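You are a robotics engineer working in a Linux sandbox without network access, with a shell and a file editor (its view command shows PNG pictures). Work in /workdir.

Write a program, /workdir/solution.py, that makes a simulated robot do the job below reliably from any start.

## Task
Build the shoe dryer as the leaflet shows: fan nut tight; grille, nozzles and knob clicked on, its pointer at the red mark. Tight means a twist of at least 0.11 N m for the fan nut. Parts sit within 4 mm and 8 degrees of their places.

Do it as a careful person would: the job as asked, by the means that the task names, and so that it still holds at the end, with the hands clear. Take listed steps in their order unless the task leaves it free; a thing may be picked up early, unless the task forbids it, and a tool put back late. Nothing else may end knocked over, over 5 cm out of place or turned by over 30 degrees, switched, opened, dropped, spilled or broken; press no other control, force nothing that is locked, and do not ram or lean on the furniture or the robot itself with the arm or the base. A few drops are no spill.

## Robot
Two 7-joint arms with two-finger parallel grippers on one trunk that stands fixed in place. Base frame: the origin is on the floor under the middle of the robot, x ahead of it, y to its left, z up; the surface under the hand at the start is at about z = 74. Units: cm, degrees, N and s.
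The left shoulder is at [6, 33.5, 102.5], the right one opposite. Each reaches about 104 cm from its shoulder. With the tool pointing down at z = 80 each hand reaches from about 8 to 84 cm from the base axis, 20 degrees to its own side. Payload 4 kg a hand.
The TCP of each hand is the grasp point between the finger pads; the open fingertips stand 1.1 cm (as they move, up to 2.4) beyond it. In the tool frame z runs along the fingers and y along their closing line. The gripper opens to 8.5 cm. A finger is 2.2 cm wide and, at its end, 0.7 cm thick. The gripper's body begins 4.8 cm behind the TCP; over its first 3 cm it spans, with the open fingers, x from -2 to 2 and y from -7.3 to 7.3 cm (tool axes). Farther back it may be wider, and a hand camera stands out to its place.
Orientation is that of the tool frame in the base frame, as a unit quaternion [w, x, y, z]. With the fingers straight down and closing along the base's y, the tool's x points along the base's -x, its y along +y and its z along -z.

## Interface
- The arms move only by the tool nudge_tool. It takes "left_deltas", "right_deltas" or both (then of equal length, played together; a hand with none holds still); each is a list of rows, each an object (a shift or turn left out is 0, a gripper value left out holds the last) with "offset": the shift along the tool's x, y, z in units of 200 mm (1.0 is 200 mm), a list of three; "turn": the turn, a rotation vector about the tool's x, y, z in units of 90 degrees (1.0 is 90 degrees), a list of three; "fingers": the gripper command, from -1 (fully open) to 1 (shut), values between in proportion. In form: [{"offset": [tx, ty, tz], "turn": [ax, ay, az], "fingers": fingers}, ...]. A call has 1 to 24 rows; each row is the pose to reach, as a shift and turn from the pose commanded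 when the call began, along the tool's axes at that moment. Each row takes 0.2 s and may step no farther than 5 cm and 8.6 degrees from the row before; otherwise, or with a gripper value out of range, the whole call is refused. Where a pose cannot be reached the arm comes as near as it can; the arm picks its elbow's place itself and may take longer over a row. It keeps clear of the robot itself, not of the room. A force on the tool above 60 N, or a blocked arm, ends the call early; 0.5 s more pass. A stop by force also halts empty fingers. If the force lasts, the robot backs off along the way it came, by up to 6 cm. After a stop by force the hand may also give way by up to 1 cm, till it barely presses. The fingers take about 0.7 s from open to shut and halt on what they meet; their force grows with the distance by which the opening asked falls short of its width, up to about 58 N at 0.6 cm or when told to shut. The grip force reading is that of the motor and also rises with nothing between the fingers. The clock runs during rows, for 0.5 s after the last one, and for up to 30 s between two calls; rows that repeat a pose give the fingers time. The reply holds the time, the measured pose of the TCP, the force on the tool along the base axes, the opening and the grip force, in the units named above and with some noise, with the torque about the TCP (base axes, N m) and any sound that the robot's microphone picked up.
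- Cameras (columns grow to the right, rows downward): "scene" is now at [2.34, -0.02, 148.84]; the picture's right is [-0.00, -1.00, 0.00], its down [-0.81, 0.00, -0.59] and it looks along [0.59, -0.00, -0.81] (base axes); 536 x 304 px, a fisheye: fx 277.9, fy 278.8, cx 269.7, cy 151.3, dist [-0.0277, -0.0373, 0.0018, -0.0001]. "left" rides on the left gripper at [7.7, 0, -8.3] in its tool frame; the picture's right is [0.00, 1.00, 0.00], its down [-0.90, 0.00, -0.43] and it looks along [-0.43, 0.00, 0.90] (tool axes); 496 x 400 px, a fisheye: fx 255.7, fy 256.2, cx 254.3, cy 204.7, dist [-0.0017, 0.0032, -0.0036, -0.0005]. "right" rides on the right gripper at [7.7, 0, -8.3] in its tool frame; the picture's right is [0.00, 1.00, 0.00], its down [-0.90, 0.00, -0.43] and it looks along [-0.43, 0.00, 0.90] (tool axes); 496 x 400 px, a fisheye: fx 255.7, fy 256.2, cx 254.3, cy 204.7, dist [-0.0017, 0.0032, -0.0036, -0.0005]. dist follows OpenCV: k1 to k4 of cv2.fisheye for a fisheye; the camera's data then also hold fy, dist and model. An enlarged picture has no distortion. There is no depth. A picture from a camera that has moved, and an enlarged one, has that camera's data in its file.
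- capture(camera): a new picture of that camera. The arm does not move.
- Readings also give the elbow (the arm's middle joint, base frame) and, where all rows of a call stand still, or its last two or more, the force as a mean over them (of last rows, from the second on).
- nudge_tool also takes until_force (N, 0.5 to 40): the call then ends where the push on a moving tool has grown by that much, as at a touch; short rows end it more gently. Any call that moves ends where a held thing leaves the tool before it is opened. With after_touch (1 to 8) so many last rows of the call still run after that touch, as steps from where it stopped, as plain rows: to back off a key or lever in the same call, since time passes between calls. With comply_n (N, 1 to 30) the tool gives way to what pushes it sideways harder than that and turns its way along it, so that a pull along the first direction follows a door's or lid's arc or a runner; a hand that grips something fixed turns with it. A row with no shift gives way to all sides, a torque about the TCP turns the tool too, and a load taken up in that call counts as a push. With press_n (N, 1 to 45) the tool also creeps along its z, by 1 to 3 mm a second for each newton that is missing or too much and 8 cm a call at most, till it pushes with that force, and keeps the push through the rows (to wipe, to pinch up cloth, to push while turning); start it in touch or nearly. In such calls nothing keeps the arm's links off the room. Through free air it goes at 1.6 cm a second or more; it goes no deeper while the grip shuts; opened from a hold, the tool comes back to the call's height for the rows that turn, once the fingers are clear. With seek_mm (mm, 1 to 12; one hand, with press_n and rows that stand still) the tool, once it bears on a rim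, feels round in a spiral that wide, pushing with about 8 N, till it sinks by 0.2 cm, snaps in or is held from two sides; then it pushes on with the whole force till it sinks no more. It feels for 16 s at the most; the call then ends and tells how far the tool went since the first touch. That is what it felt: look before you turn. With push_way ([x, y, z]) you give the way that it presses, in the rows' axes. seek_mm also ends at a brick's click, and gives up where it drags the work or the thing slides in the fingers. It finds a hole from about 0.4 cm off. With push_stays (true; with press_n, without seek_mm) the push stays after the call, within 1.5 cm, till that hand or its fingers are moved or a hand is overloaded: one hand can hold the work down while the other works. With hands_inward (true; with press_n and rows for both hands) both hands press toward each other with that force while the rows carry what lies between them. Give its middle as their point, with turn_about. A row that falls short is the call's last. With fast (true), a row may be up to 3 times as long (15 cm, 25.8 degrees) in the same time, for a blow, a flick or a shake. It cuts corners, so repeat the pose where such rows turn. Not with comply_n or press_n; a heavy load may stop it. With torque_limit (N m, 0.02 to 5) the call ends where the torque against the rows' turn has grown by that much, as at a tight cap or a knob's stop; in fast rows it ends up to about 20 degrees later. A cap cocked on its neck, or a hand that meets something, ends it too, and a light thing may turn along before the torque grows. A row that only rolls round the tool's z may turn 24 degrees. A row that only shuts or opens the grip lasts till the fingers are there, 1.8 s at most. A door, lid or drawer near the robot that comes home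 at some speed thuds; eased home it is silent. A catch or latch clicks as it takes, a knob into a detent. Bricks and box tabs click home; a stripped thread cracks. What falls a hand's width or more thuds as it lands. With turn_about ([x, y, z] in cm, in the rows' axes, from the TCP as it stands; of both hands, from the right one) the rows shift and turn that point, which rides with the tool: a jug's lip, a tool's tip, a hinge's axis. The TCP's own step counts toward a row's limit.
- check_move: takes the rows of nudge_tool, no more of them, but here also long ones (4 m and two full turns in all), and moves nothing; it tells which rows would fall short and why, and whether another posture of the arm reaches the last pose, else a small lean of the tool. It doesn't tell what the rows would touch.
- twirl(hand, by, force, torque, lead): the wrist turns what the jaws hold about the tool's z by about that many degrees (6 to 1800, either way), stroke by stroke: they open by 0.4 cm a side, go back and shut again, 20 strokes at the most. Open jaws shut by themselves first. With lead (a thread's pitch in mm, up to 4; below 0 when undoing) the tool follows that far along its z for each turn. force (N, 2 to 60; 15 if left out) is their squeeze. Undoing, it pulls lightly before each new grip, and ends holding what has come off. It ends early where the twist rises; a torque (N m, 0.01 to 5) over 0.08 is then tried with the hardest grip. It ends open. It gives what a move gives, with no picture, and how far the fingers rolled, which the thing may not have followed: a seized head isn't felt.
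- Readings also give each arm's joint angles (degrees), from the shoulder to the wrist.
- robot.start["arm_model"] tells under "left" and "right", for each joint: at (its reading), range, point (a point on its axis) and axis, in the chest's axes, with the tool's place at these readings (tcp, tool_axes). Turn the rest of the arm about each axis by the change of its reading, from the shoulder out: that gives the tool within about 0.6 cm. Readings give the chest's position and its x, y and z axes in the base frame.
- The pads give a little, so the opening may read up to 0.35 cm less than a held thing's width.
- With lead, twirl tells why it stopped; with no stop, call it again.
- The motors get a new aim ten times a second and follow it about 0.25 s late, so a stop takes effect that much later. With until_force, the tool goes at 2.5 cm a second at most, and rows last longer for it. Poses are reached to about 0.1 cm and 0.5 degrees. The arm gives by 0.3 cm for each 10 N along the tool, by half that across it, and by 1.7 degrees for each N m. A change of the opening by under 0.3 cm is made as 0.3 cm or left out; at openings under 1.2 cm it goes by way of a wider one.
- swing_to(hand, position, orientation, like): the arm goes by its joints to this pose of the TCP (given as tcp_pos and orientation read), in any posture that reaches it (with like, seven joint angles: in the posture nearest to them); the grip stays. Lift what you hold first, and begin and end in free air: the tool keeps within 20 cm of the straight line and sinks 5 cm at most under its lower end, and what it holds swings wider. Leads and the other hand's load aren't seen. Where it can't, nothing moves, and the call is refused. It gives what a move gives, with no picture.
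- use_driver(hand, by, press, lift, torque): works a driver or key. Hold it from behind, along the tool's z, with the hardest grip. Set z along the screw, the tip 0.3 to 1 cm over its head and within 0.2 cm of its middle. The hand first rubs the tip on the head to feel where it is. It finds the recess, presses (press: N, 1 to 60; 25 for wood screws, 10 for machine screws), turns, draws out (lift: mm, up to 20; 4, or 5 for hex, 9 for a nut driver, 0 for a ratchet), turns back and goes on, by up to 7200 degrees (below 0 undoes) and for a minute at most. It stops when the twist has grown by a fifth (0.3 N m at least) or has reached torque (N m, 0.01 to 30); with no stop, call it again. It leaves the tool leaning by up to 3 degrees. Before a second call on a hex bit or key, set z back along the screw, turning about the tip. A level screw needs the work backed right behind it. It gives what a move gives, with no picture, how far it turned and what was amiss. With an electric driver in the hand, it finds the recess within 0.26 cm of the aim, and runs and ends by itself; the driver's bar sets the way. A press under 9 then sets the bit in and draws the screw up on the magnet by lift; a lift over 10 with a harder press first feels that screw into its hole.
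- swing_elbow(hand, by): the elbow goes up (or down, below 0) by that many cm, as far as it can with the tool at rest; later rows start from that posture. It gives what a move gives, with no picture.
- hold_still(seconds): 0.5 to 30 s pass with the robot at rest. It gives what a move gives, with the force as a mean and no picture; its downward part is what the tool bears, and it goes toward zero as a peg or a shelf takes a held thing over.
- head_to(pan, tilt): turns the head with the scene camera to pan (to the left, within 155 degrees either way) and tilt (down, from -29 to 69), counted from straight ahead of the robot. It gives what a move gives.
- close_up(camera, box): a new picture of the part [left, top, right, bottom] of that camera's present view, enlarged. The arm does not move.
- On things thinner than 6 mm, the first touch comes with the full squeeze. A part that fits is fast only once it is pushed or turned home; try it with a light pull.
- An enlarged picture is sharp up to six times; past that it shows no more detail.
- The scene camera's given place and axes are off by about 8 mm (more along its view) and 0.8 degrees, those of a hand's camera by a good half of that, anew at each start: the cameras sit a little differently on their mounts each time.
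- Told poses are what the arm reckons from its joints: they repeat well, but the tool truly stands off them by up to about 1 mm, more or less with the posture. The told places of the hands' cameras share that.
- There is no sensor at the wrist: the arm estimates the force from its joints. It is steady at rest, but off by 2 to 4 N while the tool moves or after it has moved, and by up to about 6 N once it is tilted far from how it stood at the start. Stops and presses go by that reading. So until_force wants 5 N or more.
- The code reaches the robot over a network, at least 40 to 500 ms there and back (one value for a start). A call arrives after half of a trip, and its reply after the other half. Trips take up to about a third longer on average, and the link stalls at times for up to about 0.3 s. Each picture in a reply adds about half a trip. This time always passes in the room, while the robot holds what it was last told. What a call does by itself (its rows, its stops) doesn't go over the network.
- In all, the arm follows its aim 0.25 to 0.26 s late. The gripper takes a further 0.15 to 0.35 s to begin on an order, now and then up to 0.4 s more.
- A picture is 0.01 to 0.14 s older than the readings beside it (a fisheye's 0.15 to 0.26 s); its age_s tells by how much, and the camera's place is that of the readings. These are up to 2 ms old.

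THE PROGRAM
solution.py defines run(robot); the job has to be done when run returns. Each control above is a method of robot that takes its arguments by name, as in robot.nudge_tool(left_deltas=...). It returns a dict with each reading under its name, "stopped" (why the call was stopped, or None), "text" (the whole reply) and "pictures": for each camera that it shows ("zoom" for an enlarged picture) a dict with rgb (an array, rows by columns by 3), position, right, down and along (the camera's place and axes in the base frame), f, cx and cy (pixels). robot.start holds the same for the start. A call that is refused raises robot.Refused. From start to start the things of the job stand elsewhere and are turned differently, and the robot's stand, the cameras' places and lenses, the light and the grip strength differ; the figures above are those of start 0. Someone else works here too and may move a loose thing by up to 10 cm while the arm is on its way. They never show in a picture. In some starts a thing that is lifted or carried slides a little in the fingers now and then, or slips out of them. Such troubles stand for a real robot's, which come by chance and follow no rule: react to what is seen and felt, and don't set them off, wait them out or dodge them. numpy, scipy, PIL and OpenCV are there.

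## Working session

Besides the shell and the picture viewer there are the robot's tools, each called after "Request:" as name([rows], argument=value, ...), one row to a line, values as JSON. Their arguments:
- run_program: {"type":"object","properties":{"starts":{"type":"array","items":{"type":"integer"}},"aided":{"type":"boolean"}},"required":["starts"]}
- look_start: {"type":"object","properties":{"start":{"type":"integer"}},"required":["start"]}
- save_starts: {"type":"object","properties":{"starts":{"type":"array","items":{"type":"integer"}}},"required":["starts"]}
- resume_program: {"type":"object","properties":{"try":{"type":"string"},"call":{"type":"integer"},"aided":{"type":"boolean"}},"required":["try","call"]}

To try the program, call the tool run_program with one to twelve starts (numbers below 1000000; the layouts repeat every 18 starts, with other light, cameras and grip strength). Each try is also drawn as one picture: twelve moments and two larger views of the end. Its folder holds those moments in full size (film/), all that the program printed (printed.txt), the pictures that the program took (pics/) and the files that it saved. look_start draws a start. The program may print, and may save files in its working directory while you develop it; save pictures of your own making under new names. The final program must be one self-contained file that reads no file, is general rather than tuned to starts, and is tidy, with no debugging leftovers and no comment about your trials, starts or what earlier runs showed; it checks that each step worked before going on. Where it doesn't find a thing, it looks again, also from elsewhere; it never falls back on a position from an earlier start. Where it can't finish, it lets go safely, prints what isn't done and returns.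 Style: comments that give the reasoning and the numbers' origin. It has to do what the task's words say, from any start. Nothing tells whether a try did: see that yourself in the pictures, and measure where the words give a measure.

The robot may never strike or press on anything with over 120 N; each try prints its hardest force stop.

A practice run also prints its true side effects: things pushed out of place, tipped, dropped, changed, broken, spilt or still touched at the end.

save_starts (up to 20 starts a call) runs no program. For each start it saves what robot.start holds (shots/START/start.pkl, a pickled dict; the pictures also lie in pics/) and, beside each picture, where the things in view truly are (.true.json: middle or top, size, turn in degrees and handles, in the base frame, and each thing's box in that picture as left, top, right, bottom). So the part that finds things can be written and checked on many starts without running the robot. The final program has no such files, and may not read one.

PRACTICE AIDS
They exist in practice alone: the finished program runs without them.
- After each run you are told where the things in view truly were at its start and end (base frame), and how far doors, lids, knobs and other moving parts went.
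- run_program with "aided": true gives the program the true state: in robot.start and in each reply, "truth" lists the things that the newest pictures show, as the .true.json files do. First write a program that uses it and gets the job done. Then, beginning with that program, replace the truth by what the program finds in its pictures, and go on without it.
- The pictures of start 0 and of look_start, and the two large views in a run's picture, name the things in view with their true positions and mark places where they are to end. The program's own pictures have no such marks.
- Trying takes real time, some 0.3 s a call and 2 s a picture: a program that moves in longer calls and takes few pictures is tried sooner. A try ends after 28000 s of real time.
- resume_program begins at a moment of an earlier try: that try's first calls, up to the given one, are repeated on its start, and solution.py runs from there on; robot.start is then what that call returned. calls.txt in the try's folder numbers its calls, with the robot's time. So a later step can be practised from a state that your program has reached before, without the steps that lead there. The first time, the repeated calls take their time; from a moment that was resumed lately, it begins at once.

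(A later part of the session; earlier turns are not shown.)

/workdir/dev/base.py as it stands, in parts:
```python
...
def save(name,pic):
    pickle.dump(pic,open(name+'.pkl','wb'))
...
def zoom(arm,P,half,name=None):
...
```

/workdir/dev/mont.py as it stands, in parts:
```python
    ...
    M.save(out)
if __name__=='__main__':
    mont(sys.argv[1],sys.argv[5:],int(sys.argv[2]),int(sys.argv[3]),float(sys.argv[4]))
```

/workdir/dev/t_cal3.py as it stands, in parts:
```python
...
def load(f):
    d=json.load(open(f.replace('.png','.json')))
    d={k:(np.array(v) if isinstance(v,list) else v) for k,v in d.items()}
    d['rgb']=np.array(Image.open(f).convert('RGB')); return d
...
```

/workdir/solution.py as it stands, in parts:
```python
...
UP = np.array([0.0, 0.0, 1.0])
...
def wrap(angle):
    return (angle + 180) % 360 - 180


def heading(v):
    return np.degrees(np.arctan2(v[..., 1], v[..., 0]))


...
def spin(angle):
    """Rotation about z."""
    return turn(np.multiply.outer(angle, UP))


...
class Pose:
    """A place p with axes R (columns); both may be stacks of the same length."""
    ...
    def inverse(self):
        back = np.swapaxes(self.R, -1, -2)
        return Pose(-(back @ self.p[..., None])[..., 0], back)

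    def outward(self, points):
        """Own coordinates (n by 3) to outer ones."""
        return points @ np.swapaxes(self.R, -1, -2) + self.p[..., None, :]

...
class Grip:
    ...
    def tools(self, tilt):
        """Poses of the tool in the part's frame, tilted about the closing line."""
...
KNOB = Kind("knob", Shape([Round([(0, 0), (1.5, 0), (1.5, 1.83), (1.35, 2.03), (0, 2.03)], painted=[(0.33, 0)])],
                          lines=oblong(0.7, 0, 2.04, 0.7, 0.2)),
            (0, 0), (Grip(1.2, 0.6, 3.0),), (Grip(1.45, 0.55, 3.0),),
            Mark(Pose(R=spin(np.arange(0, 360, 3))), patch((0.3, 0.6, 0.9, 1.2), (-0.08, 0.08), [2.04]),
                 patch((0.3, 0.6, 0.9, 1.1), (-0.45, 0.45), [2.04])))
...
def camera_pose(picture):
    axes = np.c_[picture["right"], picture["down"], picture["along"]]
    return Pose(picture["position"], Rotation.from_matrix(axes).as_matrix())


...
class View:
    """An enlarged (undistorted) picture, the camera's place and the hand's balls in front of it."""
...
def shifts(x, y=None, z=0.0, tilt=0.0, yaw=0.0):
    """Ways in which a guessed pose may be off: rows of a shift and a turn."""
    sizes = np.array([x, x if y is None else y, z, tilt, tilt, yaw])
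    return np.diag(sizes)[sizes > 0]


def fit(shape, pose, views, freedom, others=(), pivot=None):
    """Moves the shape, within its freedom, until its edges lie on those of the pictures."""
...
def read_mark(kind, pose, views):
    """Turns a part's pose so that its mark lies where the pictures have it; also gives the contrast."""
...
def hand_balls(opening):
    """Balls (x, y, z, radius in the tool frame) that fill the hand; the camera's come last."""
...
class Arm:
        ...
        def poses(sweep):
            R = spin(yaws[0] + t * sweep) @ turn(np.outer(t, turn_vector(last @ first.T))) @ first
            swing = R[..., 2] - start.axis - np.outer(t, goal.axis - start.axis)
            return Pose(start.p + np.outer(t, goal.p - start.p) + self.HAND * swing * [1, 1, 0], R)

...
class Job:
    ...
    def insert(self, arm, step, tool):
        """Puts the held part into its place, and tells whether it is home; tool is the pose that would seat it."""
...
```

Request:
run_program(starts=[2010,2011,2012,2013,2014,2015,2016,2017,2018,2019], aided=false)

```text
start 2010: the program ran to its end; ended at 1060 s after 456 calls; force stops 0; side effects: none; picture: runs/030_start2010/film.png
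truly, at the start (base frame, cm): fan wheel middle [55.3, -26.0, 76.3], turned 33.0 degrees; dust filter middle [27.8, -25.4, 75.9], turned 55.0 degrees; scent cartridge middle [36.0, -34.9, 77.4], turned 14.0 degrees; lint strainer middle [37.5, 19.0, 75.6], turned -90.0 degrees; long air pipe middle [54.1, 42.6, 81.9], turned 58.0 degrees; lint strainer middle [61.0, 42.5, 75.6], turned 117.0 degrees; long air pipe middle [57.5, 26.0, 81.9], turned -90.0 degrees; lint strainer middle [37.5, 33.0, 75.6], turned -90.0 degrees; short air pipe middle [57.5, 19.0, 79.4], turned -90.0 degrees; lint strainer middle [39.8, 42.1, 75.6], turned -99.0 degrees; short air pipe middle [57.5, 33.0, 79.4], turned -90.0 degrees; fan nut middle [37.8, -41.0, 75.5], turned -145.0 degrees; fan grille middle [55.5, -39.5, 76.7], turned -90.0 degrees; timer knob middle [46.4, -46.2, 75.9], turned 174.0 degrees; blue shoe nozzle middle [47.0, 19.0, 78.0], turned -90.0 degrees; blue shoe nozzle middle [47.0, 34.0, 78.0], turned -90.0 degrees
truly, at the end (base frame, cm): fan wheel middle [49.1, -1.9, 78.2], turned 51.0 degrees; dust filter middle [49.1, -2.0, 82.1], turned 87.0 degrees; scent cartridge middle [58.7, -1.9, 80.4], turned 90.0 degrees; lint strainer middle [57.5, -12.7, 78.6], turned -135.0 degrees; long air pipe middle [57.5, 8.9, 86.4], turned 13.0 degrees; lint strainer middle [40.6, -12.8, 78.6], turned -54.0 degrees; long air pipe middle [57.4, -12.8, 86.4], turned -166.0 degrees; lint strainer middle [40.7, 8.9, 78.6], turned 140.0 degrees; short air pipe middle [40.5, 8.9, 83.9], turned -165.0 degrees; lint strainer middle [57.6, 8.8, 78.6], turned -111.0 degrees; short air pipe middle [40.4, -12.6, 83.9], turned -150.0 degrees; fan nut middle [49.0, -2.0, 80.3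], turned -68.0 degrees; fan grille middle [49.0, -2.0, 83.6], turned -59.0 degrees; timer knob middle [39.2, -1.9, 81.5], turned -91.0 degrees; blue shoe nozzle middle [57.4, -12.8, 95.0], turned -135.0 degrees; blue shoe nozzle middle [57.5, 8.8, 95.0], turned 165.0 degrees
Trouble: the fingers did not get the strainer.
The shoe dryer is built.

start 2011: the program ran to its end; ended at 1090 s after 460 calls; force stops 0; side effects: none; picture: runs/030_start2011/film.png
truly, at the start (base frame, cm): fan wheel middle [57.0, -19.4, 76.3], turned 95.0 degrees; dust filter middle [28.0, -27.6, 75.9], turned -114.0 degrees; scent cartridge middle [31.1, -16.0, 77.4], turned -27.0 degrees; lint strainer middle [37.5, 24.0, 75.6], turned -90.0 degrees; long air pipe middle [53.6, 46.4, 81.9], turned 81.0 degrees; lint strainer middle [37.5, 31.0, 75.6], turned -90.0 degrees; long air pipe middle [57.5, 31.0, 81.9], turned -90.0 degrees; lint strainer middle [37.5, 38.0, 75.6], turned -90.0 degrees; short air pipe middle [57.5, 24.0, 79.4], turned -90.0 degrees; lint strainer middle [37.3, 46.9, 75.6], turned -1.0 degrees; short air pipe middle [68.0, 47.0, 75.8], turned -87.0 degrees; fan nut middle [37.5, -37.8, 75.5], turned -80.0 degrees; fan grille middle [54.1, -37.6, 76.7], turned 68.0 degrees; timer knob middle [37.4, -31.9, 75.9], turned -82.0 degrees; blue shoe nozzle middle [47.0, 24.0, 78.0], turned -90.0 degrees; blue shoe nozzle middle [47.0, 39.0, 78.0], turned -90.0 degrees
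truly, at the end (base frame, cm): fan wheel middle [49.1, 3.1, 78.2], turned 111.0 degrees; dust filter middle [49.1, 2.9, 82.1], turned -70.0 degrees; scent cartridge middle [58.8, 2.9, 80.4], turned 90.0 degrees; lint strainer middle [57.6, -7.8, 78.6], turned -117.0 degrees; long air pipe middle [57.5, -7.8, 86.4], turned 21.0 degrees; lint strainer middle [40.6, 13.8, 78.6], turned -105.0 degrees; long air pipe middle [57.5, 13.8, 86.4], turned -105.0 degrees; lint strainer middle [40.5, -7.8, 78.6], turned -165.0 degrees; short air pipe middle [40.5, -7.7, 83.9], turned 180.0 degrees; lint strainer middle [57.6, 13.8, 78.6], turned -47.0 degrees; short air pipe middle [40.5, 13.9, 83.9], turned -179.0 degrees; fan nut middle [49.1, 3.0, 80.3], turned 13.0 degrees; fan grille middle [49.1, 3.0, 83.6], turned 113.0 degrees; timer knob middle [39.3, 3.0, 81.5], turned -89.0 degrees; blue shoe nozzle middle [57.5, -7.8, 95.0], turned -120.0 degrees; blue shoe nozzle middle [57.5, 13.8, 95.0], turned 180.0 degrees
The shoe dryer is built.

start 2012: the program ran to its end; ended at 923 s after 449 calls; force stops 0; side effects: none; picture: runs/030_start2012/film.png
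truly, at the start (base frame, cm): fan wheel middle [56.5, -25.5, 76.3], turned -90.0 degrees; dust filter middle [33.4, -38.9, 75.9], turned -40.0 degrees; scent cartridge middle [48.6, -23.9, 77.4], turned 130.0 degrees; lint strainer middle [37.5, 19.0, 75.6], turned -90.0 degrees; long air pipe middle [62.6, 42.5, 81.9], turned 1.0 degrees; lint strainer middle [37.5, 26.0, 75.6], turned -90.0 degrees; long air pipe middle [57.5, 26.0, 81.9], turned -90.0 degrees; lint strainer middle [37.5, 33.0, 75.6], turned -90.0 degrees; short air pipe middle [57.5, 19.0, 79.4], turned -90.0 degrees; lint strainer middle [37.5, 40.0, 75.6], turned -90.0 degrees; short air pipe middle [53.9, 42.6, 79.4], turned -166.0 degrees; fan nut middle [35.2, -21.0, 75.5], turned 11.0 degrees; fan grille middle [56.3, -40.2, 76.7], turned -104.0 degrees; timer knob middle [41.9, -28.0, 75.9], turned -102.0 degrees; blue shoe nozzle middle [47.0, 19.0, 78.0], turned -90.0 degrees; blue shoe nozzle middle [47.0, 34.0, 78.0], turned -90.0 degrees
truly, at the end (base frame, cm): fan wheel middle [49.0, -2.0, 78.2], turned -80.0 degrees; dust filter middle [49.1, -2.0, 82.0], turned 0.0 degrees; scent cartridge middle [58.8, -1.9, 80.4], turned 90.0 degrees; lint strainer middle [57.6, -12.7, 78.6], turned -135.0 degrees; long air pipe middle [57.5, -12.8, 86.4], turned -89.0 degrees; lint strainer middle [57.6, 8.8, 78.6], turned -89.0 degrees; long air pipe middle [57.6, 8.9, 86.4], turned -106.0 degrees; lint strainer middle [40.5, 8.9, 78.6], turned -105.0 degrees; short air pipe middle [40.5, 8.9, 83.9], turned -90.0 degrees; lint strainer middle [40.6, -12.7, 78.6], turned 179.0 degrees; short air pipe middle [40.5, -12.7, 83.9], turned 119.0 degrees; fan nut middle [49.1, -2.0, 80.3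], turned 45.0 degrees; fan grille middle [49.1, -2.0, 83.6], turned -59.0 degrees; timer knob middle [39.3, -2.0, 81.5], turned -89.0 degrees; blue shoe nozzle middle [57.5, -12.8, 95.0], turned -135.0 degrees; blue shoe nozzle middle [57.6, 8.9, 95.0], turned 165.0 degrees
Trouble: the fingers did not get the fan nut.
The shoe dryer is built.

start 2013: the program ran to its end; ended at 1076 s after 491 calls; force stops 0; side effects: none; picture: runs/030_start2013/film.png
truly, at the start (base frame, cm): fan wheel middle [50.0, -24.0, 76.3], turned -81.0 degrees; dust filter middle [28.4, -34.7, 75.9], turned 159.0 degrees; scent cartridge middle [38.7, -36.3, 77.4], turned -69.0 degrees; lint strainer middle [37.5, 19.0, 75.6], turned -90.0 degrees; long air pipe middle [57.5, 40.0, 81.9], turned -90.0 degrees; lint strainer middle [37.5, 26.0, 75.6], turned -90.0 degrees; long air pipe middle [57.5, 26.0, 81.9], turned -90.0 degrees; lint strainer middle [37.5, 33.0, 75.6], turned -90.0 degrees; short air pipe middle [57.5, 19.0, 79.4], turned -90.0 degrees; lint strainer middle [37.5, 40.0, 75.6], turned -90.0 degrees; short air pipe middle [57.5, 33.0, 79.4], turned -90.0 degrees; fan nut middle [39.5, -22.0, 75.5], turned -169.0 degrees; fan grille middle [55.5, -39.5, 76.7], turned -90.0 degrees; timer knob middle [39.6, -27.6, 75.9], turned -72.0 degrees; blue shoe nozzle middle [47.0, 19.0, 78.0], turned -90.0 degrees; blue shoe nozzle middle [47.0, 34.0, 78.0], turned -90.0 degrees
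truly, at the end (base frame, cm): fan wheel middle [49.0, -2.0, 78.2], turned -68.0 degrees; dust filter middle [49.1, -2.0, 82.0], turned -158.0 degrees; scent cartridge middle [58.8, -1.9, 80.4], turned -90.0 degrees; lint strainer middle [57.6, -12.7, 78.6], turned -135.0 degrees; long air pipe middle [57.6, 8.8, 86.4], turned -135.0 degrees; lint strainer middle [57.6, 8.8, 78.6], turned -90.0 degrees; long air pipe middle [57.6, -12.8, 86.4], turned -166.0 degrees; lint strainer middle [40.7, 8.9, 78.6], turned -121.0 degrees; short air pipe middle [40.6, 8.9, 83.9], turned -90.0 degrees; lint strainer middle [40.6, -12.7, 78.6], turned 179.0 degrees; short air pipe middle [40.6, -12.7, 83.9], turned -150.0 degrees; fan grille middle [49.1, -2.0, 83.6], turned -60.0 degrees; timer knob middle [39.3, -2.0, 81.5], turned -89.0 degrees; blue shoe nozzle middle [57.6, -12.8, 95.0], turned -150.0 degrees; blue shoe nozzle middle [57.6, 8.8, 95.0], turned 165.0 degrees; orange shoe nozzle middle [40.6, -12.7, 90.0], turned -165.0 degrees
Trouble: the fingers did not get the strainer.
Trouble: a part slipped out of the fingers.
The shoe dryer is built.

start 2014: the program ran to its end; ended at 970 s after 432 calls; force stops 0; side effects: none; picture: runs/030_start2014/film.png
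truly, at the start (base frame, cm): fan wheel middle [61.5, -35.5, 76.3], turned -90.0 degrees; dust filter middle [47.9, -39.6, 75.9], turned 77.0 degrees; scent cartridge middle [34.9, -37.8, 77.4], turned -122.0 degrees; lint strainer middle [42.5, 9.0, 75.6], turned -90.0 degrees; long air pipe middle [62.5, 30.0, 81.9], turned -90.0 degrees; lint strainer middle [42.5, 16.0, 75.6], turned -90.0 degrees; long air pipe middle [62.5, 16.0, 81.9], turned -90.0 degrees; lint strainer middle [42.5, 23.0, 75.6], turned -90.0 degrees; short air pipe middle [62.5, 9.0, 79.4], turned -90.0 degrees; lint strainer middle [38.1, 31.1, 75.6], turned -113.0 degrees; short air pipe middle [62.5, 23.0, 79.4], turned -90.0 degrees; fan nut middle [34.4, -46.8, 75.5], turned -45.0 degrees; fan grille middle [60.5, -49.5, 76.7], turned -90.0 degrees; timer knob middle [47.4, -56.4, 75.9], turned -116.0 degrees; blue shoe nozzle middle [52.0, 9.0, 78.0], turned -90.0 degrees; blue shoe nozzle middle [52.0, 24.0, 78.0], turned -90.0 degrees
truly, at the end (base frame, cm): fan wheel middle [54.1, -12.1, 78.2], turned -61.0 degrees; dust filter middle [54.2, -12.0, 82.1], turned 120.0 degrees; scent cartridge middle [63.9, -11.9, 80.4], turned -90.0 degrees; lint strainer middle [45.7, -22.8, 78.6], turned -135.0 degrees; long air pipe middle [62.6, -1.2, 86.4], turned -119.0 degrees; lint strainer middle [62.6, -22.8, 78.6], turned -120.0 degrees; long air pipe middle [62.6, -22.8, 86.4], turned -120.0 degrees; lint strainer middle [62.7, -1.2, 78.6], turned -106.0 degrees; short air pipe middle [45.6, -1.2, 83.9], turned -90.0 degrees; lint strainer middle [45.6, -1.3, 78.6], turned -151.0 degrees; short air pipe middle [45.6, -22.8, 83.9], turned -135.0 degrees; fan nut middle [54.2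, -12.0, 80.3], turned 28.0 degrees; fan grille middle [54.2, -12.0, 83.6], turned -45.0 degrees; timer knob middle [44.4, -12.0, 81.5], turned -91.0 degrees; blue shoe nozzle middle [62.6, -22.8, 95.0], turned -165.0 degrees; blue shoe nozzle middle [62.6, -1.2, 95.1], turned -135.0 degrees
The shoe dryer is built.

start 2015: the program ran to its end; ended at 1088 s after 480 calls; force stops 0; side effects: none; picture: runs/030_start2015/film.png
truly, at the start (base frame, cm): fan wheel middle [61.5, -20.5, 76.3], turned -90.0 degrees; dust filter middle [49.5, -21.0, 75.9], turned -90.0 degrees; scent cartridge middle [44.1, -33.6, 77.4], turned -64.0 degrees; lint strainer middle [42.5, 24.0, 75.6], turned -90.0 degrees; long air pipe middle [62.5, 45.0, 81.9], turned -90.0 degrees; lint strainer middle [42.5, 31.0, 75.6], turned -90.0 degrees; long air pipe middle [62.5, 31.0, 81.9], turned -90.0 degrees; lint strainer middle [42.5, 38.0, 75.6], turned -90.0 degrees; short air pipe middle [62.5, 24.0, 79.4], turned -90.0 degrees; lint strainer middle [42.5, 45.0, 75.6], turned -90.0 degrees; short air pipe middle [62.5, 38.0, 79.4], turned -90.0 degrees; fan nut middle [40.1, -27.4, 75.5], turned 104.0 degrees; fan grille middle [62.7, -36.5, 76.7], turned 85.0 degrees; timer knob middle [52.1, -38.6, 75.9], turned -159.0 degrees; blue shoe nozzle middle [52.0, 24.0, 78.0], turned -90.0 degrees; blue shoe nozzle middle [52.0, 39.0, 78.0], turned -90.0 degrees
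truly, at the end (base frame, cm): fan wheel middle [54.1, 3.1, 78.2], turned -35.0 degrees; dust filter middle [54.1, 3.1, 82.1], turned -70.0 degrees; scent cartridge middle [63.8, 3.2, 80.4], turned -90.0 degrees; lint strainer middle [62.6, -7.8, 78.6], turned -103.0 degrees; long air pipe middle [62.6, -7.7, 86.4], turned -165.0 degrees; lint strainer middle [45.7, 13.9, 78.6], turned -105.0 degrees; long air pipe middle [62.6, 13.9, 86.4], turned -105.0 degrees; lint strainer middle [45.6, -7.7, 78.6], turned -165.0 degrees; short air pipe middle [45.6, 13.9, 83.9], turned -179.0 degrees; lint strainer middle [62.6, 13.8, 78.6], turned -134.0 degrees; short air pipe middle [45.6, -7.7, 83.9], turned -135.0 degrees; fan nut middle [54.1, 3.1, 80.3], turned 171.0 degrees; fan grille middle [54.1, 3.1, 83.6], turned 115.0 degrees; timer knob middle [44.3, 3.1, 81.5], turned -90.0 degrees; blue shoe nozzle middle [62.6, -7.7, 95.0], turned -121.0 degrees; blue shoe nozzle middle [62.6, 13.9, 95.0], turned -180.0 degrees
Trouble: the fingers did not get the fan wheel.
The shoe dryer is built.

start 2016: the program ran to its end; ended at 1053 s after 469 calls; force stops 0; side effects: none; picture: runs/030_start2016/film.png
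truly, at the start (base frame, cm): fan wheel middle [65.2, -33.7, 76.3], turned -180.0 degrees; dust filter middle [54.5, -31.0, 75.9], turned -90.0 degrees; scent cartridge middle [41.8, -28.1, 77.4], turned 73.0 degrees; lint strainer middle [47.5, 14.0, 75.6], turned -90.0 degrees; long air pipe middle [67.5, 35.0, 81.9], turned -90.0 degrees; lint strainer middle [47.5, 21.0, 75.6], turned -90.0 degrees; long air pipe middle [67.5, 21.0, 81.9], turned -90.0 degrees; lint strainer middle [47.5, 28.0, 75.6], turned -90.0 degrees; short air pipe middle [67.5, 14.0, 79.4], turned -90.0 degrees; lint strainer middle [47.5, 35.0, 75.6], turned -90.0 degrees; short air pipe middle [67.5, 28.0, 79.4], turned -90.0 degrees; fan nut middle [37.8, -40.0, 75.5], turned -140.0 degrees; fan grille middle [64.5, -46.7, 76.7], turned -111.0 degrees; timer knob middle [46.8, -44.6, 75.9], turned 7.0 degrees; blue shoe nozzle middle [57.0, 14.0, 78.0], turned -90.0 degrees; blue shoe nozzle middle [57.0, 29.0, 78.0], turned -90.0 degrees
truly, at the end (base frame, cm): fan wheel middle [59.2, -7.0, 78.2], turned -150.0 degrees; dust filter middle [59.2, -7.1, 82.1], turned -64.0 degrees; scent cartridge middle [68.8, -6.9, 80.4], turned 90.0 degrees; lint strainer middle [67.6, 3.9, 78.6], turned -1.0 degrees; long air pipe middle [67.6, 3.8, 86.4], turned -119.0 degrees; lint strainer middle [67.6, -17.7, 78.6], turned -125.0 degrees; long air pipe middle [67.6, -17.8, 86.4], turned -151.0 degrees; lint strainer middle [50.7, -17.8, 78.6], turned -15.0 degrees; short air pipe middle [50.6, 3.8, 83.9], turned -91.0 degrees; lint strainer middle [50.7, 3.8, 78.6], turned -105.0 degrees; short air pipe middle [50.6, -17.8, 83.9], turned -135.0 degrees; fan nut middle [59.1, -7.0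, 80.3], turned -88.0 degrees; fan grille middle [59.1, -7.0, 83.6], turned -66.0 degrees; timer knob middle [49.3, -7.0, 81.5], turned -75.0 degrees; blue shoe nozzle middle [67.6, -17.8, 95.0], turned -135.0 degrees; blue shoe nozzle middle [67.7, 3.8, 95.1], turned -45.0 degrees
Not done: the knob's pointer is off the mark.

start 2017: the program ran to its end; ended at 1078 s after 530 calls; force stops 0; side effects: none; picture: runs/030_start2017/film.png
truly, at the start (base frame, cm): fan wheel middle [55.8, -27.0, 76.3], turned -57.0 degrees; dust filter middle [44.5, -26.0, 75.9], turned -90.0 degrees; scent cartridge middle [36.0, -33.6, 77.4], turned -111.0 degrees; lint strainer middle [37.5, 19.0, 75.6], turned -90.0 degrees; long air pipe middle [57.5, 40.0, 81.9], turned -90.0 degrees; lint strainer middle [37.5, 26.0, 75.6], turned -90.0 degrees; long air pipe middle [57.5, 26.0, 81.9], turned -90.0 degrees; lint strainer middle [37.5, 33.0, 75.6], turned -90.0 degrees; short air pipe middle [57.5, 19.0, 79.4], turned -90.0 degrees; lint strainer middle [34.4, 41.4, 75.6], turned 35.0 degrees; short air pipe middle [57.5, 33.0, 79.4], turned -90.0 degrees; fan nut middle [30.3, -32.3, 75.5], turned 167.0 degrees; fan grille middle [55.5, -39.5, 76.7], turned -90.0 degrees; timer knob middle [38.9, -41.5, 75.9], turned 10.0 degrees; blue shoe nozzle middle [47.0, 19.0, 78.0], turned -90.0 degrees; blue shoe nozzle middle [47.0, 34.0, 78.0], turned -90.0 degrees
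truly, at the end (base frame, cm): fan wheel middle [49.0, -2.0, 78.2], turned -38.0 degrees; dust filter middle [49.1, -2.0, 82.0], turned -70.0 degrees; scent cartridge middle [58.8, -1.9, 80.4], turned -90.0 degrees; lint strainer middle [57.6, -12.8, 78.6], turned -135.0 degrees; long air pipe middle [57.5, 8.8, 86.4], turned -136.0 degrees; lint strainer middle [57.6, 8.8, 78.6], turned -90.0 degrees; long air pipe middle [57.5, -12.8, 86.4], turned -160.0 degrees; lint strainer middle [40.6, -12.7, 78.6], turned -135.0 degrees; short air pipe middle [40.5, 8.8, 83.9], turned 180.0 degrees; lint strainer middle [40.5, 8.8, 78.6], turned -16.0 degrees; short air pipe middle [40.5, -12.8, 83.9], turned -143.0 degrees; fan nut middle [49.1, -2.0, 80.3], turned 158.0 degrees; fan grille middle [49.1, -2.0, 83.6], turned -45.0 degrees; timer knob middle [39.3, -2.0, 81.5], turned -89.0 degrees; blue shoe nozzle middle [57.5, -12.8, 95.0], turned -135.0 degrees; blue shoe nozzle middle [57.5, 8.8, 95.0], turned 165.0 degrees
Trouble: a part slipped out of the fingers.
Trouble: the strainer does not go in.
The shoe dryer is built.

start 2018: the program ran to its end; ended at 1047 s after 450 calls; force stops 0; side effects: none; picture: runs/030_start2018/film.png
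truly, at the start (base frame, cm): fan wheel middle [55.9, -19.5, 76.3], turned 153.0 degrees; dust filter middle [44.5, -21.0, 75.9], turned -90.0 degrees; scent cartridge middle [27.1, -16.9, 77.4], turned 139.0 degrees; lint strainer middle [37.5, 24.0, 75.6], turned -90.0 degrees; long air pipe middle [57.5, 45.0, 81.9], turned -90.0 degrees; lint strainer middle [37.5, 31.0, 75.6], turned -90.0 degrees; long air pipe middle [57.5, 31.0, 81.9], turned -90.0 degrees; lint strainer middle [37.5, 38.0, 75.6], turned -90.0 degrees; short air pipe middle [57.5, 24.0, 79.4], turned -90.0 degrees; lint strainer middle [37.5, 45.0, 75.6], turned -90.0 degrees; short air pipe middle [57.5, 38.0, 79.4], turned -90.0 degrees; fan nut middle [37.7, -32.1, 75.5], turned 24.0 degrees; fan grille middle [55.5, -34.5, 76.7], turned -90.0 degrees; timer knob middle [33.2, -39.8, 75.9], turned 26.0 degrees; blue shoe nozzle middle [47.0, 24.0, 78.0], turned -90.0 degrees; blue shoe nozzle middle [47.0, 39.0, 78.0], turned -90.0 degrees
truly, at the end (base frame, cm): fan wheel middle [49.1, 3.1, 78.2], turned 165.0 degrees; dust filter middle [49.2, 3.1, 82.1], turned -63.0 degrees; scent cartridge middle [58.8, 2.9, 80.4], turned -90.0 degrees; lint strainer middle [57.6, -7.8, 78.6], turned -125.0 degrees; long air pipe middle [57.6, -7.8, 86.4], turned -149.0 degrees; lint strainer middle [40.6, 13.8, 78.6], turned -95.0 degrees; long air pipe middle [57.5, 13.9, 86.4], turned -106.0 degrees; lint strainer middle [40.7, -7.8, 78.6], turned -164.0 degrees; short air pipe middle [40.5, 13.9, 83.9], turned -179.0 degrees; lint strainer middle [57.5, 13.8, 78.6], turned -134.0 degrees; short air pipe middle [40.6, -7.8, 83.9], turned -136.0 degrees; fan nut middle [49.1, 3.0, 80.3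], turned 60.0 degrees; fan grille middle [49.1, 3.0, 83.6], turned -45.0 degrees; timer knob middle [39.3, 3.0, 81.5], turned -92.0 degrees; blue shoe nozzle middle [57.6, -7.8, 95.0], turned -120.0 degrees; blue shoe nozzle middle [57.5, 13.9, 95.0], turned 180.0 degrees
Trouble: the fingers did not get the strainer.
The shoe dryer is built.

start 2019: the program ran to its end; ended at 969 s after 446 calls; force stops 0; side effects: none; picture: runs/030_start2019/film.png
truly, at the start (base frame, cm): fan wheel middle [68.7, -15.5, 76.3], turned -179.0 degrees; dust filter middle [54.5, -16.0, 75.9], turned -90.0 degrees; scent cartridge middle [42.2, -13.0, 77.4], turned 142.0 degrees; lint strainer middle [47.5, 29.0, 75.6], turned -90.0 degrees; long air pipe middle [67.5, 50.0, 81.9], turned -90.0 degrees; lint strainer middle [47.5, 36.0, 75.6], turned -90.0 degrees; long air pipe middle [67.5, 36.0, 81.9], turned -90.0 degrees; lint strainer middle [47.5, 43.0, 75.6], turned -90.0 degrees; short air pipe middle [67.5, 29.0, 79.4], turned -90.0 degrees; lint strainer middle [47.5, 50.0, 75.6], turned -90.0 degrees; short air pipe middle [67.5, 43.0, 79.4], turned -90.0 degrees; fan nut middle [57.2, -25.7, 75.5], turned -116.0 degrees; fan grille middle [65.5, -29.5, 76.7], turned -90.0 degrees; timer knob middle [48.7, -33.0, 75.9], turned 151.0 degrees; blue shoe nozzle middle [57.0, 29.0, 78.0], turned -90.0 degrees; blue shoe nozzle middle [57.0, 44.0, 78.0], turned -90.0 degrees
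truly, at the end (base frame, cm): fan wheel middle [59.1, 8.0, 78.2], turned -155.0 degrees; dust filter middle [59.1, 8.0, 82.1], turned -71.0 degrees; scent cartridge middle [68.8, 8.0, 80.4], turned -90.0 degrees; lint strainer middle [67.5, -2.8, 78.6], turned -134.0 degrees; long air pipe middle [67.6, -2.7, 86.4], turned -135.0 degrees; lint strainer middle [50.5, 18.8, 78.6], turned -91.0 degrees; long air pipe middle [67.5, 18.9, 86.4], turned -105.0 degrees; lint strainer middle [50.6, -2.7, 78.6], turned -165.0 degrees; short air pipe middle [50.5, 18.8, 83.9], turned -150.0 degrees; lint strainer middle [67.6, 18.8, 78.6], turned -135.0 degrees; short air pipe middle [50.5, -2.7, 83.9], turned -150.0 degrees; fan nut middle [59.1, 8.0, 80.3], turned -57.0 degrees; fan grille middle [59.1, 8.0, 83.6], turned -75.0 degrees; timer knob middle [49.3, 8.0, 81.5], turned -90.0 degrees; blue shoe nozzle middle [67.6, -2.7, 95.0], turned -45.0 degrees; blue shoe nozzle middle [67.5, 18.9, 95.0], turned -180.0 degrees
The shoe dryer is built.
```

```bash
cd /workdir; R=runs/030_start2016; python3 - <<'EOF'
import glob,json
R='/workdir/runs/030_start2016'
calls={int(l.split()[0]):l.split()[1] for l in open(R+'/calls.txt')}
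fs=sorted(glob.glob(R+'/pics/*zoom.json'))
print(len(fs))
for f in fs[20:44]:
    d=json.load(open(f)); print(f.split('/')[-1][:3],[round(x,1) for x in d['position']],round(d['f']),end='; ')
EOF
echo; grep -n close_up $R/calls.txt | sed -n 21,44p | awk -F: '{print $2}' | awk '{printf "%s@%s ",$1,$2}'
```

```text
80
061 [72.7, -33.6, 94.4] 915; 069 [65.6, -3.0, 96.1] 337; 081 [65.6, -3.2, 96.3] 755; 084 [45.2, -42.0, 92.9] 1376; 093 [65.4, -3.1, 97.6] 358; 100 [63.4, -13.1, 98.3] 1374; 103 [65.6, -2.9, 98.4] 1374; 118 [66.2, -4.8, 97.8] 1378; 123 [66.0, -4.9, 98.7] 1374; 126 [62.1, -31.0, 93.7] 848; 133 [65.5, -3.1, 99.8] 379; 142 [65.5, -3.2, 99.9] 806; 146 [71.9, -48.6, 95.0] 690; 152 [65.7, -3.0, 101.8] 365; 164 [65.6, -3.2, 101.5] 658; 180 [65.5, -3.2, 103.3] 709; 183 [49.8, -37.5, 93.2] 1374; 190 [55.8, -10.7, 98.7] 383; 205 [56.0, -10.7, 98.5] 1378; 216 [56.0, -10.7, 100.2] 1372; 219 [46.1, -29.4, 97.0] 1199; 225 [74.4, -6.8, 100.1] 543; 246 [73.4, -7.0, 100.0] 1064; 249 [50.7, 24.3, 94.2] 1376; 
47@118.7 53@131.5 63@146.6 66@151.9 73@166.8 79@185.0 82@190.2 93@378.7 98@387.4 101@392.0 107@404.7 116@418.2 119@423.5 125@437.4 136@453.9 151@474.1 154@479.9 160@493.8 175@514.3 185@528.7 188@533.6 194@547.2 214@573.0 217@578.2 
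```

```bash
cd /workdir; python3 - <<'EOF'
from PIL import Image, ImageDraw
R='/workdir/runs/030_start2016/pics/'
M=Image.new('RGB',(1600,400))
for i,n in enumerate(('183','190','205','216')):
    im=Image.open(R+n+'_zoom.png').convert('RGB'); print(im.size); im=im.resize((400,400),Image.LANCZOS)
    im=im.point(lambda v:int(255*(v/255)**0.7))
    ImageDraw.Draw(im).text((4,4),n,fill='yellow'); M.paste(im,(400*i,0))
M.save('/tmp/k.png')
EOF
sed -n 152,186p runs/030_start2016/calls.txt | awk '{printf "%s:%s:%s ",$1,$2,substr($4,1,5)}'
```

```text
(496, 496)
(496, 496)
(496, 496)
(496, 496)
152:476.5:nudge 153:479.6:nudge 154:479.9:close 155:481.0:nudge 156:485.4:nudge 157:487.3:nudge 158:488.6:nudge 159:493.6:nudge 160:493.8:close 161:496.5:nudge 162:498.3:nudge 163:499.4:nudge 164:500.6:nudge 165:501.8:nudge 166:503.0:nudge 167:504.1:nudge 168:505.2:nudge 169:506.4:nudge 170:507.5:nudge 171:508.7:nudge 172:509.8:nudge 173:511.8:nudge 174:514.0:nudge 175:514.3:close 176:516.4:nudge 177:517.9:nudge 178:520.5:nudge 179:521.6:nudge 180:522.8:nudge 181:524.0:nudge 182:525.2:nudge 183:526.3:nudge 184:528.4:nudge 185:528.7:close 186:530.9:nudge 
```

View /tmp/k.png

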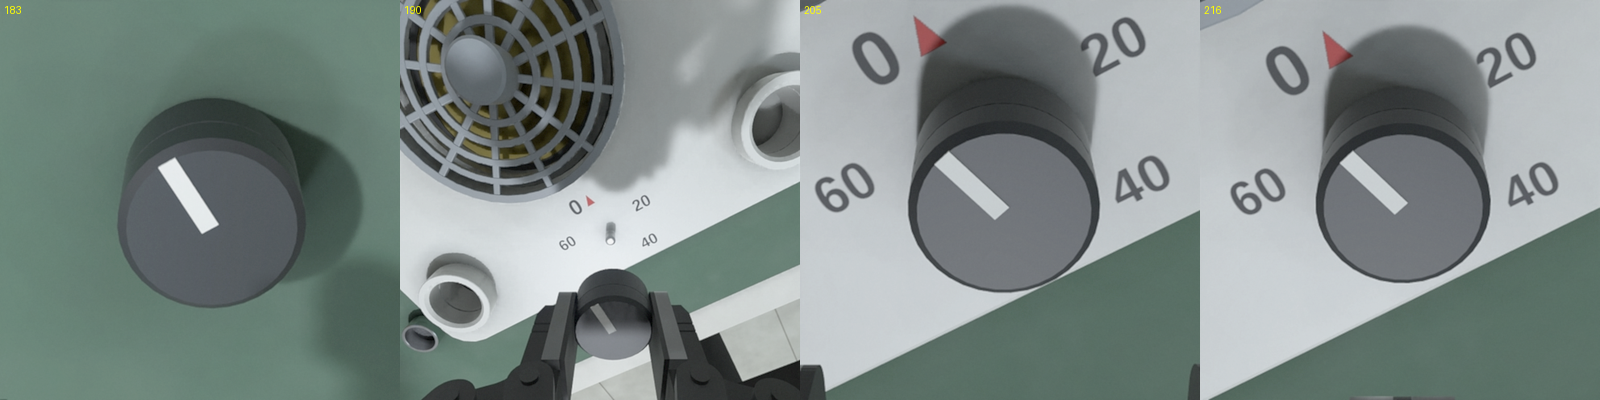

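```bash
cd /workdir; cat > dev/t_knob.py <<'EOF'
import sys,glob,json
sys.path.insert(0,'/workdir')
from solution import *
from PIL import Image
def load(f):
    d=json.load(open(f.replace('.png','.json')))
    d={k:(np.array(v) if isinstance(v,list) else v) for k,v in d.items()}
    d['rgb']=np.array(Image.open(f).convert('RGB')); return d
CAM=Pose([7.7,0,-8.3],Rotation.from_matrix(np.c_[[0,1,0],[-0.9,0,-0.43],[-0.43,0,0.9]]).as_matrix())
if __name__=='__main__':
  R='/workdir/runs/030_start2016/pics/'
  for n in ('183','190','205','216'):
    p=load(R+n+'_zoom.png'); t=camera_pose(p)@CAM.inverse()
    print(n,np.round(t.p,2),'tool y heading',round(float(heading(t.R[:,1])),1),'tilt',round(float(180-t.tilt),1))
  p=load(R+'190_zoom.png'); t=camera_pose(p)@CAM.inverse(); b=hand_balls(3.0)[:-4]
  v=View(p,Pose(),(0,0),np.c_[t.outward(b[:,:3]),b[:,3]])
  g=KNOB.grips[0]
  for tilt in (0,10):
    grasps=g.tools(tilt); poses=t@grasps.inverse(); k=np.argmin(np.abs(wrap(heading(poses.R[:,:,0]))))
    pose=poses[k]; print('tilt',tilt,'start yaw',heading(pose.R[:,0]),pose.tilt)
    freedom=shifts(0.2,0.12,0.7)@np.kron(np.eye(2),t.R.T); freedom=np.r_[freedom,[np.r_[0,0,0,6*t.R[:,1]]],shifts(0,yaw=4)]
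    for d in (-2,0,2):
        f=fit(KNOB.shape,pose@Pose(R=spin(d)),[v],freedom,pivot=g.height*UP)
        m,c=read_mark(KNOB,f.pose,[v])
        print('  fit',round(f.score,2),'yaw',round(float(heading(f.pose.R[:,0])),1),'tilt',round(float(f.pose.tilt),1),np.round(f.pose.p-pose.p,2),'mark',round(float(heading(m.R[:,0])),1),round(float(c),2))
EOF
python3 dev/t_knob.py
```

```text
183 [ 46.67 -44.63  84.98] tool y heading -24.1 tilt 0.4
190 [49.07 -6.92 90.41] tool y heading -120.0 tilt 0.3
205 [49.23 -6.92 90.28] tool y heading -119.4 tilt 0.5
216 [49.27 -6.86 91.89] tool y heading -119.4 tilt 0.3
tilt 0 start yaw 0.010341746080985306 0.28805514591357556
  fit 0.77 yaw -1.3 tilt 0.8 [ 0.09 -0.17  0.36] mark -1.3 0.68
  fit 0.77 yaw -0.5 tilt 0.8 [ 0.09 -0.17  0.36] mark -0.5 0.67
  fit 0.77 yaw 0.3 tilt 0.8 [ 0.09 -0.17  0.35] mark -2.7 0.68
tilt 10 start yaw 0.3501857915960439 9.947777362750825
  fit 0.77 yaw -1.3 tilt 0.6 [ 0.29 -0.28  0.48] mark -1.3 0.68
  fit 0.77 yaw -0.4 tilt 0.5 [ 0.28 -0.28  0.48] mark -0.4 0.68
  fit 0.76 yaw 0.6 tilt 0.5 [ 0.28 -0.28  0.48] mark -2.4 0.68
```

```bash
cd /workdir; cat > solution.py <<'EOF'
def run(robot):
    def show(tag, r):
        k=[t for t in robot.close_up(camera='right',box=[200,150,300,250])['truth'] if 'knob' in t['name']]
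        k=k[0] if k else {}
        print(tag, r['right_tcp_pos'], 'F', r['right_contact_force'], 'Mz', r['right_moment'][2], 'w', r['right_grip_width'], [l for l in r['text'].split('\n') if l.startswith(('heard','stopped'))], k.get('centre'), k.get('yaw'), k.get('tilt'))
    n=lambda rows,**k: robot.nudge_tool(right_deltas=rows,**k)
    show('162', robot.start)
    for k in range(9):
        r=n([{'offset':[0,0,0.3/20]}]*2); show(k,r)
        if 'snap' in r['text'] or 'click' in r['text']: break
EOF
```

```text
(no output)
```

Request:
resume_program(try="030_start2016", call=162, aided=true)

```text
start 2016: the program ran to its end; ended at 512 s after 19 calls; force stops 0; side effects: dryer knob is still touched; picture: runs/031_start2016/film.png
truly, at the start (base frame, cm): fan wheel middle [65.2, -33.7, 76.3], turned -180.0 degrees; dust filter middle [54.5, -31.0, 75.9], turned -90.0 degrees; scent cartridge middle [41.8, -28.1, 77.4], turned 73.0 degrees; lint strainer middle [47.5, 14.0, 75.6], turned -90.0 degrees; long air pipe middle [67.5, 35.0, 81.9], turned -90.0 degrees; lint strainer middle [47.5, 21.0, 75.6], turned -90.0 degrees; long air pipe middle [67.5, 21.0, 81.9], turned -90.0 degrees; lint strainer middle [47.5, 28.0, 75.6], turned -90.0 degrees; short air pipe middle [67.5, 14.0, 79.4], turned -90.0 degrees; lint strainer middle [47.5, 35.0, 75.6], turned -90.0 degrees; short air pipe middle [67.5, 28.0, 79.4], turned -90.0 degrees; fan nut middle [37.8, -40.0, 75.5], turned -140.0 degrees; fan grille middle [64.5, -46.7, 76.7], turned -111.0 degrees; timer knob middle [46.8, -44.6, 75.9], turned 7.0 degrees; blue shoe nozzle middle [57.0, 14.0, 78.0], turned -90.0 degrees; blue shoe nozzle middle [57.0, 29.0, 78.0], turned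 -90.0 degrees
truly, at the end (base frame, cm): fan wheel middle [59.1, -7.0, 78.1], turned -150.0 degrees; dust filter middle [59.1, -7.0, 82.0], turned -60.0 degrees; scent cartridge middle [41.8, -28.1, 77.3], turned 73.0 degrees; lint strainer middle [47.5, 14.0, 75.6], turned -90.0 degrees; long air pipe middle [67.5, 35.0, 81.8], turned -90.0 degrees; lint strainer middle [47.5, 21.0, 75.6], turned -90.0 degrees; long air pipe middle [67.5, 21.0, 81.8], turned -90.0 degrees; lint strainer middle [47.5, 28.0, 75.6], turned -90.0 degrees; short air pipe middle [67.5, 14.0, 79.3], turned -90.0 degrees; lint strainer middle [47.5, 35.0, 75.6], turned -90.0 degrees; short air pipe middle [67.5, 28.0, 79.3], turned -90.0 degrees; fan nut middle [59.1, -6.9, 80.2], turned -88.0 degrees; fan grille middle [59.1, -6.9, 83.5], turned -66.0 degrees; timer knob middle [49.6, -7.1, 81.8], turned -94.0 degrees; blue shoe nozzle middle [57.0, 14.0, 77.9], turned -90.0 degrees; blue shoe nozzle middle [57.0, 29.0, 77.9], turned -90.0 degrees
162 [49.23, -6.92, 84.12] F [0.1, 1.7, 0.2] Mz -0.05 w 2.96 ["stopped in row 6 (right hand): the force on the tool changed by as much as was asked; the commanded pose now lies on the row's line, as far along as the tool got"] [49.4, -7.0, 82.3] -91.0 1
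0 [49.27, -6.9, 84.12] F [-0.9, 1.0, 5.0] Mz -0.13 w 2.96 [] [49.4, -7.0, 82.3] -91.0 1
1 [49.27, -6.9, 84.1] F [-2.8, 0.1, 10.6] Mz -0.14 w 2.96 [] [49.4, -7.0, 82.3] -91.0 1
2 [49.27, -6.9, 84.09] F [-4.3, -0.9, 16.2] Mz -0.14 w 2.96 [] [49.4, -7.0, 82.2] -91.0 1
3 [49.26, -6.9, 84.08] F [-5.6, -1.9, 21.4] Mz -0.14 w 2.96 [] [49.4, -7.0, 82.2] -91.0 1
4 [49.29, -6.91, 84.05] F [-6.6, -2.9, 26.5] Mz -0.12 w 2.96 [] [49.4, -7.0, 82.2] -91.0 2
5 [49.36, -6.96, 83.92] F [-5.0, -3.2, 28.2] Mz -0.03 w 2.96 [] [49.5, -7.0, 82.2] -91.0 9
6 [49.55, -7.11, 83.57] F [-2.0, -5.6, 28.2] Mz 0.15 w 2.96 [] [49.6, -7.1, 82.0] -93.0 24
7 [49.49, -7.05, 83.18] F [-3.8, -5.5, 27.2] Mz 0.05 w 2.96 [] [49.6, -7.1, 81.8] -94.0 23
8 [49.49, -7.04, 83.17] F [-5.8, -6.0, 32.9] Mz 0.11 w 2.96 [] [49.6, -7.1, 81.8] -94.0 23
```

```bash
cd /workdir; cat > solution.py <<'EOF'
def run(robot):
    def show(tag, r):
        k=[t for t in robot.close_up(camera='right',box=[200,150,300,250])['truth'] if 'knob' in t['name']]
        k=k[0] if k else {}
        print(tag, r['right_tcp_pos'], 'F', r['right_contact_force'], 'Mz', r['right_moment'][2], 'w', r['right_grip_width'], 'j7',r['right_joint angles'][6],[l[:70] for l in r['text'].split('\n') if l.startswith(('heard','stopped'))], k.get('centre'), k.get('yaw'), k.get('tilt'))
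    n=lambda rows,**k: robot.nudge_tool(right_deltas=rows,**k)
    n([{'fingers':1-4.4/4.25}]*2)
    r=n([{'offset':[0,0,min(k,8.45)/20]} for k in range(1,12)]); show('down',r)
    show('shut',n([{'fingers':1}]*2))
    for k in range(3):
        r=n([{'turn':[0,0,a/90]} for a in (2,4,5,5,5)],torque_limit=0.2); show(f'turn{k}',r)
        if r['stopped']: break
    show('open',n([{'fingers':1-4.4/4.25}]*2))
    show('shut',n([{'fingers':1}]*2))
    for k in range(6):
        r=n([{'offset':[0,0,-0.5/20]}]*3); show(f'pull{k}',r)
        if r['stopped']: break
EOF
```

```text
(no output)
```

Request:
resume_program(try="030_start2016", call=185, aided=true)

```text
start 2016: the program ran to its end; ended at 553 s after 23 calls; force stops 0; side effects: dryer knob is still touched; picture: runs/032_start2016/film.png
truly, at the start (base frame, cm): fan wheel middle [65.2, -33.7, 76.3], turned -180.0 degrees; dust filter middle [54.5, -31.0, 75.9], turned -90.0 degrees; scent cartridge middle [41.8, -28.1, 77.4], turned 73.0 degrees; lint strainer middle [47.5, 14.0, 75.6], turned -90.0 degrees; long air pipe middle [67.5, 35.0, 81.9], turned -90.0 degrees; lint strainer middle [47.5, 21.0, 75.6], turned -90.0 degrees; long air pipe middle [67.5, 21.0, 81.9], turned -90.0 degrees; lint strainer middle [47.5, 28.0, 75.6], turned -90.0 degrees; short air pipe middle [67.5, 14.0, 79.4], turned -90.0 degrees; lint strainer middle [47.5, 35.0, 75.6], turned -90.0 degrees; short air pipe middle [67.5, 28.0, 79.4], turned -90.0 degrees; fan nut middle [37.8, -40.0, 75.5], turned -140.0 degrees; fan grille middle [64.5, -46.7, 76.7], turned -111.0 degrees; timer knob middle [46.8, -44.6, 75.9], turned 7.0 degrees; blue shoe nozzle middle [57.0, 14.0, 78.0], turned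 -90.0 degrees; blue shoe nozzle middle [57.0, 29.0, 78.0], turned -90.0 degrees
truly, at the end (base frame, cm): dust filter middle [59.1, -7.2, 83.1], turned -59.0 degrees; scent cartridge middle [41.8, -28.1, 77.4], turned 73.0 degrees; lint strainer middle [47.5, 14.0, 75.6], turned -90.0 degrees; long air pipe middle [67.5, 35.0, 81.9], turned -90.0 degrees; lint strainer middle [47.5, 21.0, 75.6], turned -90.0 degrees; long air pipe middle [67.5, 21.0, 81.9], turned -90.0 degrees; lint strainer middle [47.5, 28.0, 75.6], turned -90.0 degrees; short air pipe middle [67.5, 14.0, 79.4], turned -90.0 degrees; lint strainer middle [47.5, 35.0, 75.6], turned -90.0 degrees; short air pipe middle [67.5, 28.0, 79.4], turned -90.0 degrees; fan grille middle [59.2, -7.1, 84.6], turned -65.0 degrees; timer knob middle [49.3, -7.3, 83.5], turned -78.0 degrees; blue shoe nozzle middle [57.0, 14.0, 78.0], turned -90.0 degrees; blue shoe nozzle middle [57.0, 29.0, 78.0], turned -90.0 degrees; orange shoe nozzle middle [57.0, 36.5, 78.0], turned -90.0 degrees; orange shoe nozzle middle [57.0, 21.5, 78.0], turned -90.0 degrees
down [49.24, -6.87, 83.41] F [1.6, 1.3, -1.0] Mz 0.02 w 4.35 j7 -55.6 [] [49.3, -6.9, 81.5] -75.0 0
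shut [49.21, -6.9, 83.42] F [0.0, -1.1, 0.1] Mz 0.11 w 2.99 j7 -55.6 [] [49.3, -6.9, 81.5] -75.0 0
turn0 [49.21, -6.9, 83.42] F [0.6, -0.1, -0.3] Mz -0.07 w 2.99 j7 -57.6 ['stopped in row 3 (right hand): the torque grew by the amount asked; th'] [49.3, -6.9, 81.5] -78.0 0
open [49.21, -6.9, 83.42] F [1.3, 0.6, -0.2] Mz -0.05 w 4.49 j7 -57.6 [] [49.3, -6.9, 81.5] -78.0 0
shut [49.21, -6.9, 83.43] F [1.4, 0.5, 0.0] Mz -0.04 w 2.99 j7 -57.6 [] [49.3, -6.9, 81.5] -78.0 0
pull0 [49.21, -6.9, 83.43] F [3.8, 2.2, -9.6] Mz -0.05 w 2.99 j7 -57.6 [] [49.3, -6.9, 81.5] -78.0 0
pull1 [49.23, -7.01, 83.7] F [5.3, 1.3, -15.4] Mz 0.02 w 2.99 j7 -57.6 [] [49.3, -7.1, 81.7] -78.0 1
pull2 [49.3, -7.11, 84.11] F [6.2, 0.3, -16.5] Mz -0.13 w 2.99 j7 -57.8 [] [49.4, -7.2, 82.1] -78.0 2
pull3 [49.31, -7.16, 84.56] F [6.8, 0.4, -16.8] Mz -0.05 w 2.99 j7 -57.9 [] [49.4, -7.2, 82.6] -78.0 3
pull4 [49.33, -7.2, 85.06] F [6.3, -0.7, -16.8] Mz -0.07 w 2.99 j7 -58.0 [] [49.4, -7.3, 83.1] -78.0 4
pull5 [49.23, -7.22, 85.48] F [4.0, 0.0, -16.8] Mz -0.07 w 2.99 j7 -58.1 [] [49.3, -7.3, 83.5] -78.0 6
```

```bash
cd /workdir; cp dev/final_b.py solution.py; grep -h -A14 "step 4 knob" runs/02[15]_start*/log.txt | grep -E "leaned|pressed|inserted" | cut -c1-110 | sed 's/^\[[^]]*\] *//' | head -40
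```

```text
leaned gap -0.01 click True lastF [-5.6, -5.2, 24.0]
inserted gap -0.01 xy [0.11, -0.04] home True
leaned gap 0.17 click False lastF [-7.2, -2.7, 28.8]
inserted gap 0.17 xy [0.01, 0.06] home False
leaned gap 0.10 click True lastF [-6.4, -5.4, 26.6]
inserted gap 0.10 xy [0.01, 0.05] home True
leaned gap -0.11 click True lastF [-5.3, -5.7, 24.0]
inserted gap -0.11 xy [-0.07, -0.05] home True
leaned gap -0.03 click True lastF [-5.4, -8.2, 28.4]
inserted gap -0.03 xy [-0.05, -0.01] home True
leaned gap -0.11 click True lastF [-7.0, -5.5, 27.0]
inserted gap -0.11 xy [-0.07, -0.03] home True
leaned gap -0.01 click True lastF [-5.1, -4.2, 20.7]
inserted gap -0.01 xy [-0.0, -0.0] home True
leaned gap -0.00 click True lastF [-6.0, -3.6, 23.9]
inserted gap -0.00 xy [0.11, -0.01] home True
leaned gap 0.07 click False lastF [-7.0, -5.9, 32.0]
inserted gap 0.07 xy [-0.02, 0.03] home False
leaned gap -0.03 click True lastF [-7.0, -5.2, 30.7]
inserted gap -0.03 xy [0.01, 0.03] home True
leaned gap -0.03 click True lastF [-6.1, -4.4, 21.9]
inserted gap -0.03 xy [0.09, -0.01] home True
leaned gap -0.08 click True lastF [-7.1, -6.0, 31.4]
inserted gap -0.08 xy [0.08, 0.02] home True
leaned gap -0.03 click True lastF [-5.4, -5.0, 27.5]
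inserted gap -0.03 xy [0.04, 0.01] home True
leaned gap 0.03 click True lastF [-5.8, -8.8, 26.9]
inserted gap 0.03 xy [-0.01, -0.0] home True
leaned gap -0.01 click True lastF [-6.2, -4.5, 27.5]
inserted gap -0.01 xy [0.02, 0.07] home True
leaned gap -0.01 click True lastF [-4.0, -5.3, 17.6]
inserted gap -0.01 xy [-0.06, -0.01] home True
```

```bash
cd /workdir; cat > solution.py <<'EOF'
def run(robot):
    def show(tag, r):
        k=[t for t in robot.close_up(camera='right',box=[200,150,300,250])['truth'] if 'knob' in t['name']]
        k=k[0] if k else {}
        print(tag, 'Mz', r['right_moment'][2], 'j7',r['right_joint angles'][6],[l[:70] for l in r['text'].split('\n') if l.startswith(('heard','stopped'))], k.get('centre'), k.get('yaw'), k.get('tilt'))
    n=lambda rows,**k: robot.nudge_tool(right_deltas=rows,**k)
    n([{'fingers':1-4.4/4.25}]*2)
    r=n([{'offset':[0,0,min(k,8.45)/20]} for k in range(1,12)]); show('down',r)
    show('shut',n([{'fingers':1}]*2))
    for k in range(5):
        r=n([{'turn':[0,0,a/90]} for a in (1,2,3,3,3)],torque_limit=0.5); show(f'turn{k}',r)
        if r['stopped'] or abs(r['right_moment'][2])>0.6: break
    show('open',n([{'fingers':1-4.4/4.25}]*2))
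    show('up',n([{'offset':[0,0,-min(k,7)/20]} for k in range(1,10)]))
    show('wait',robot.hold_still(seconds=10))
EOF
```

```text
(no output)
```

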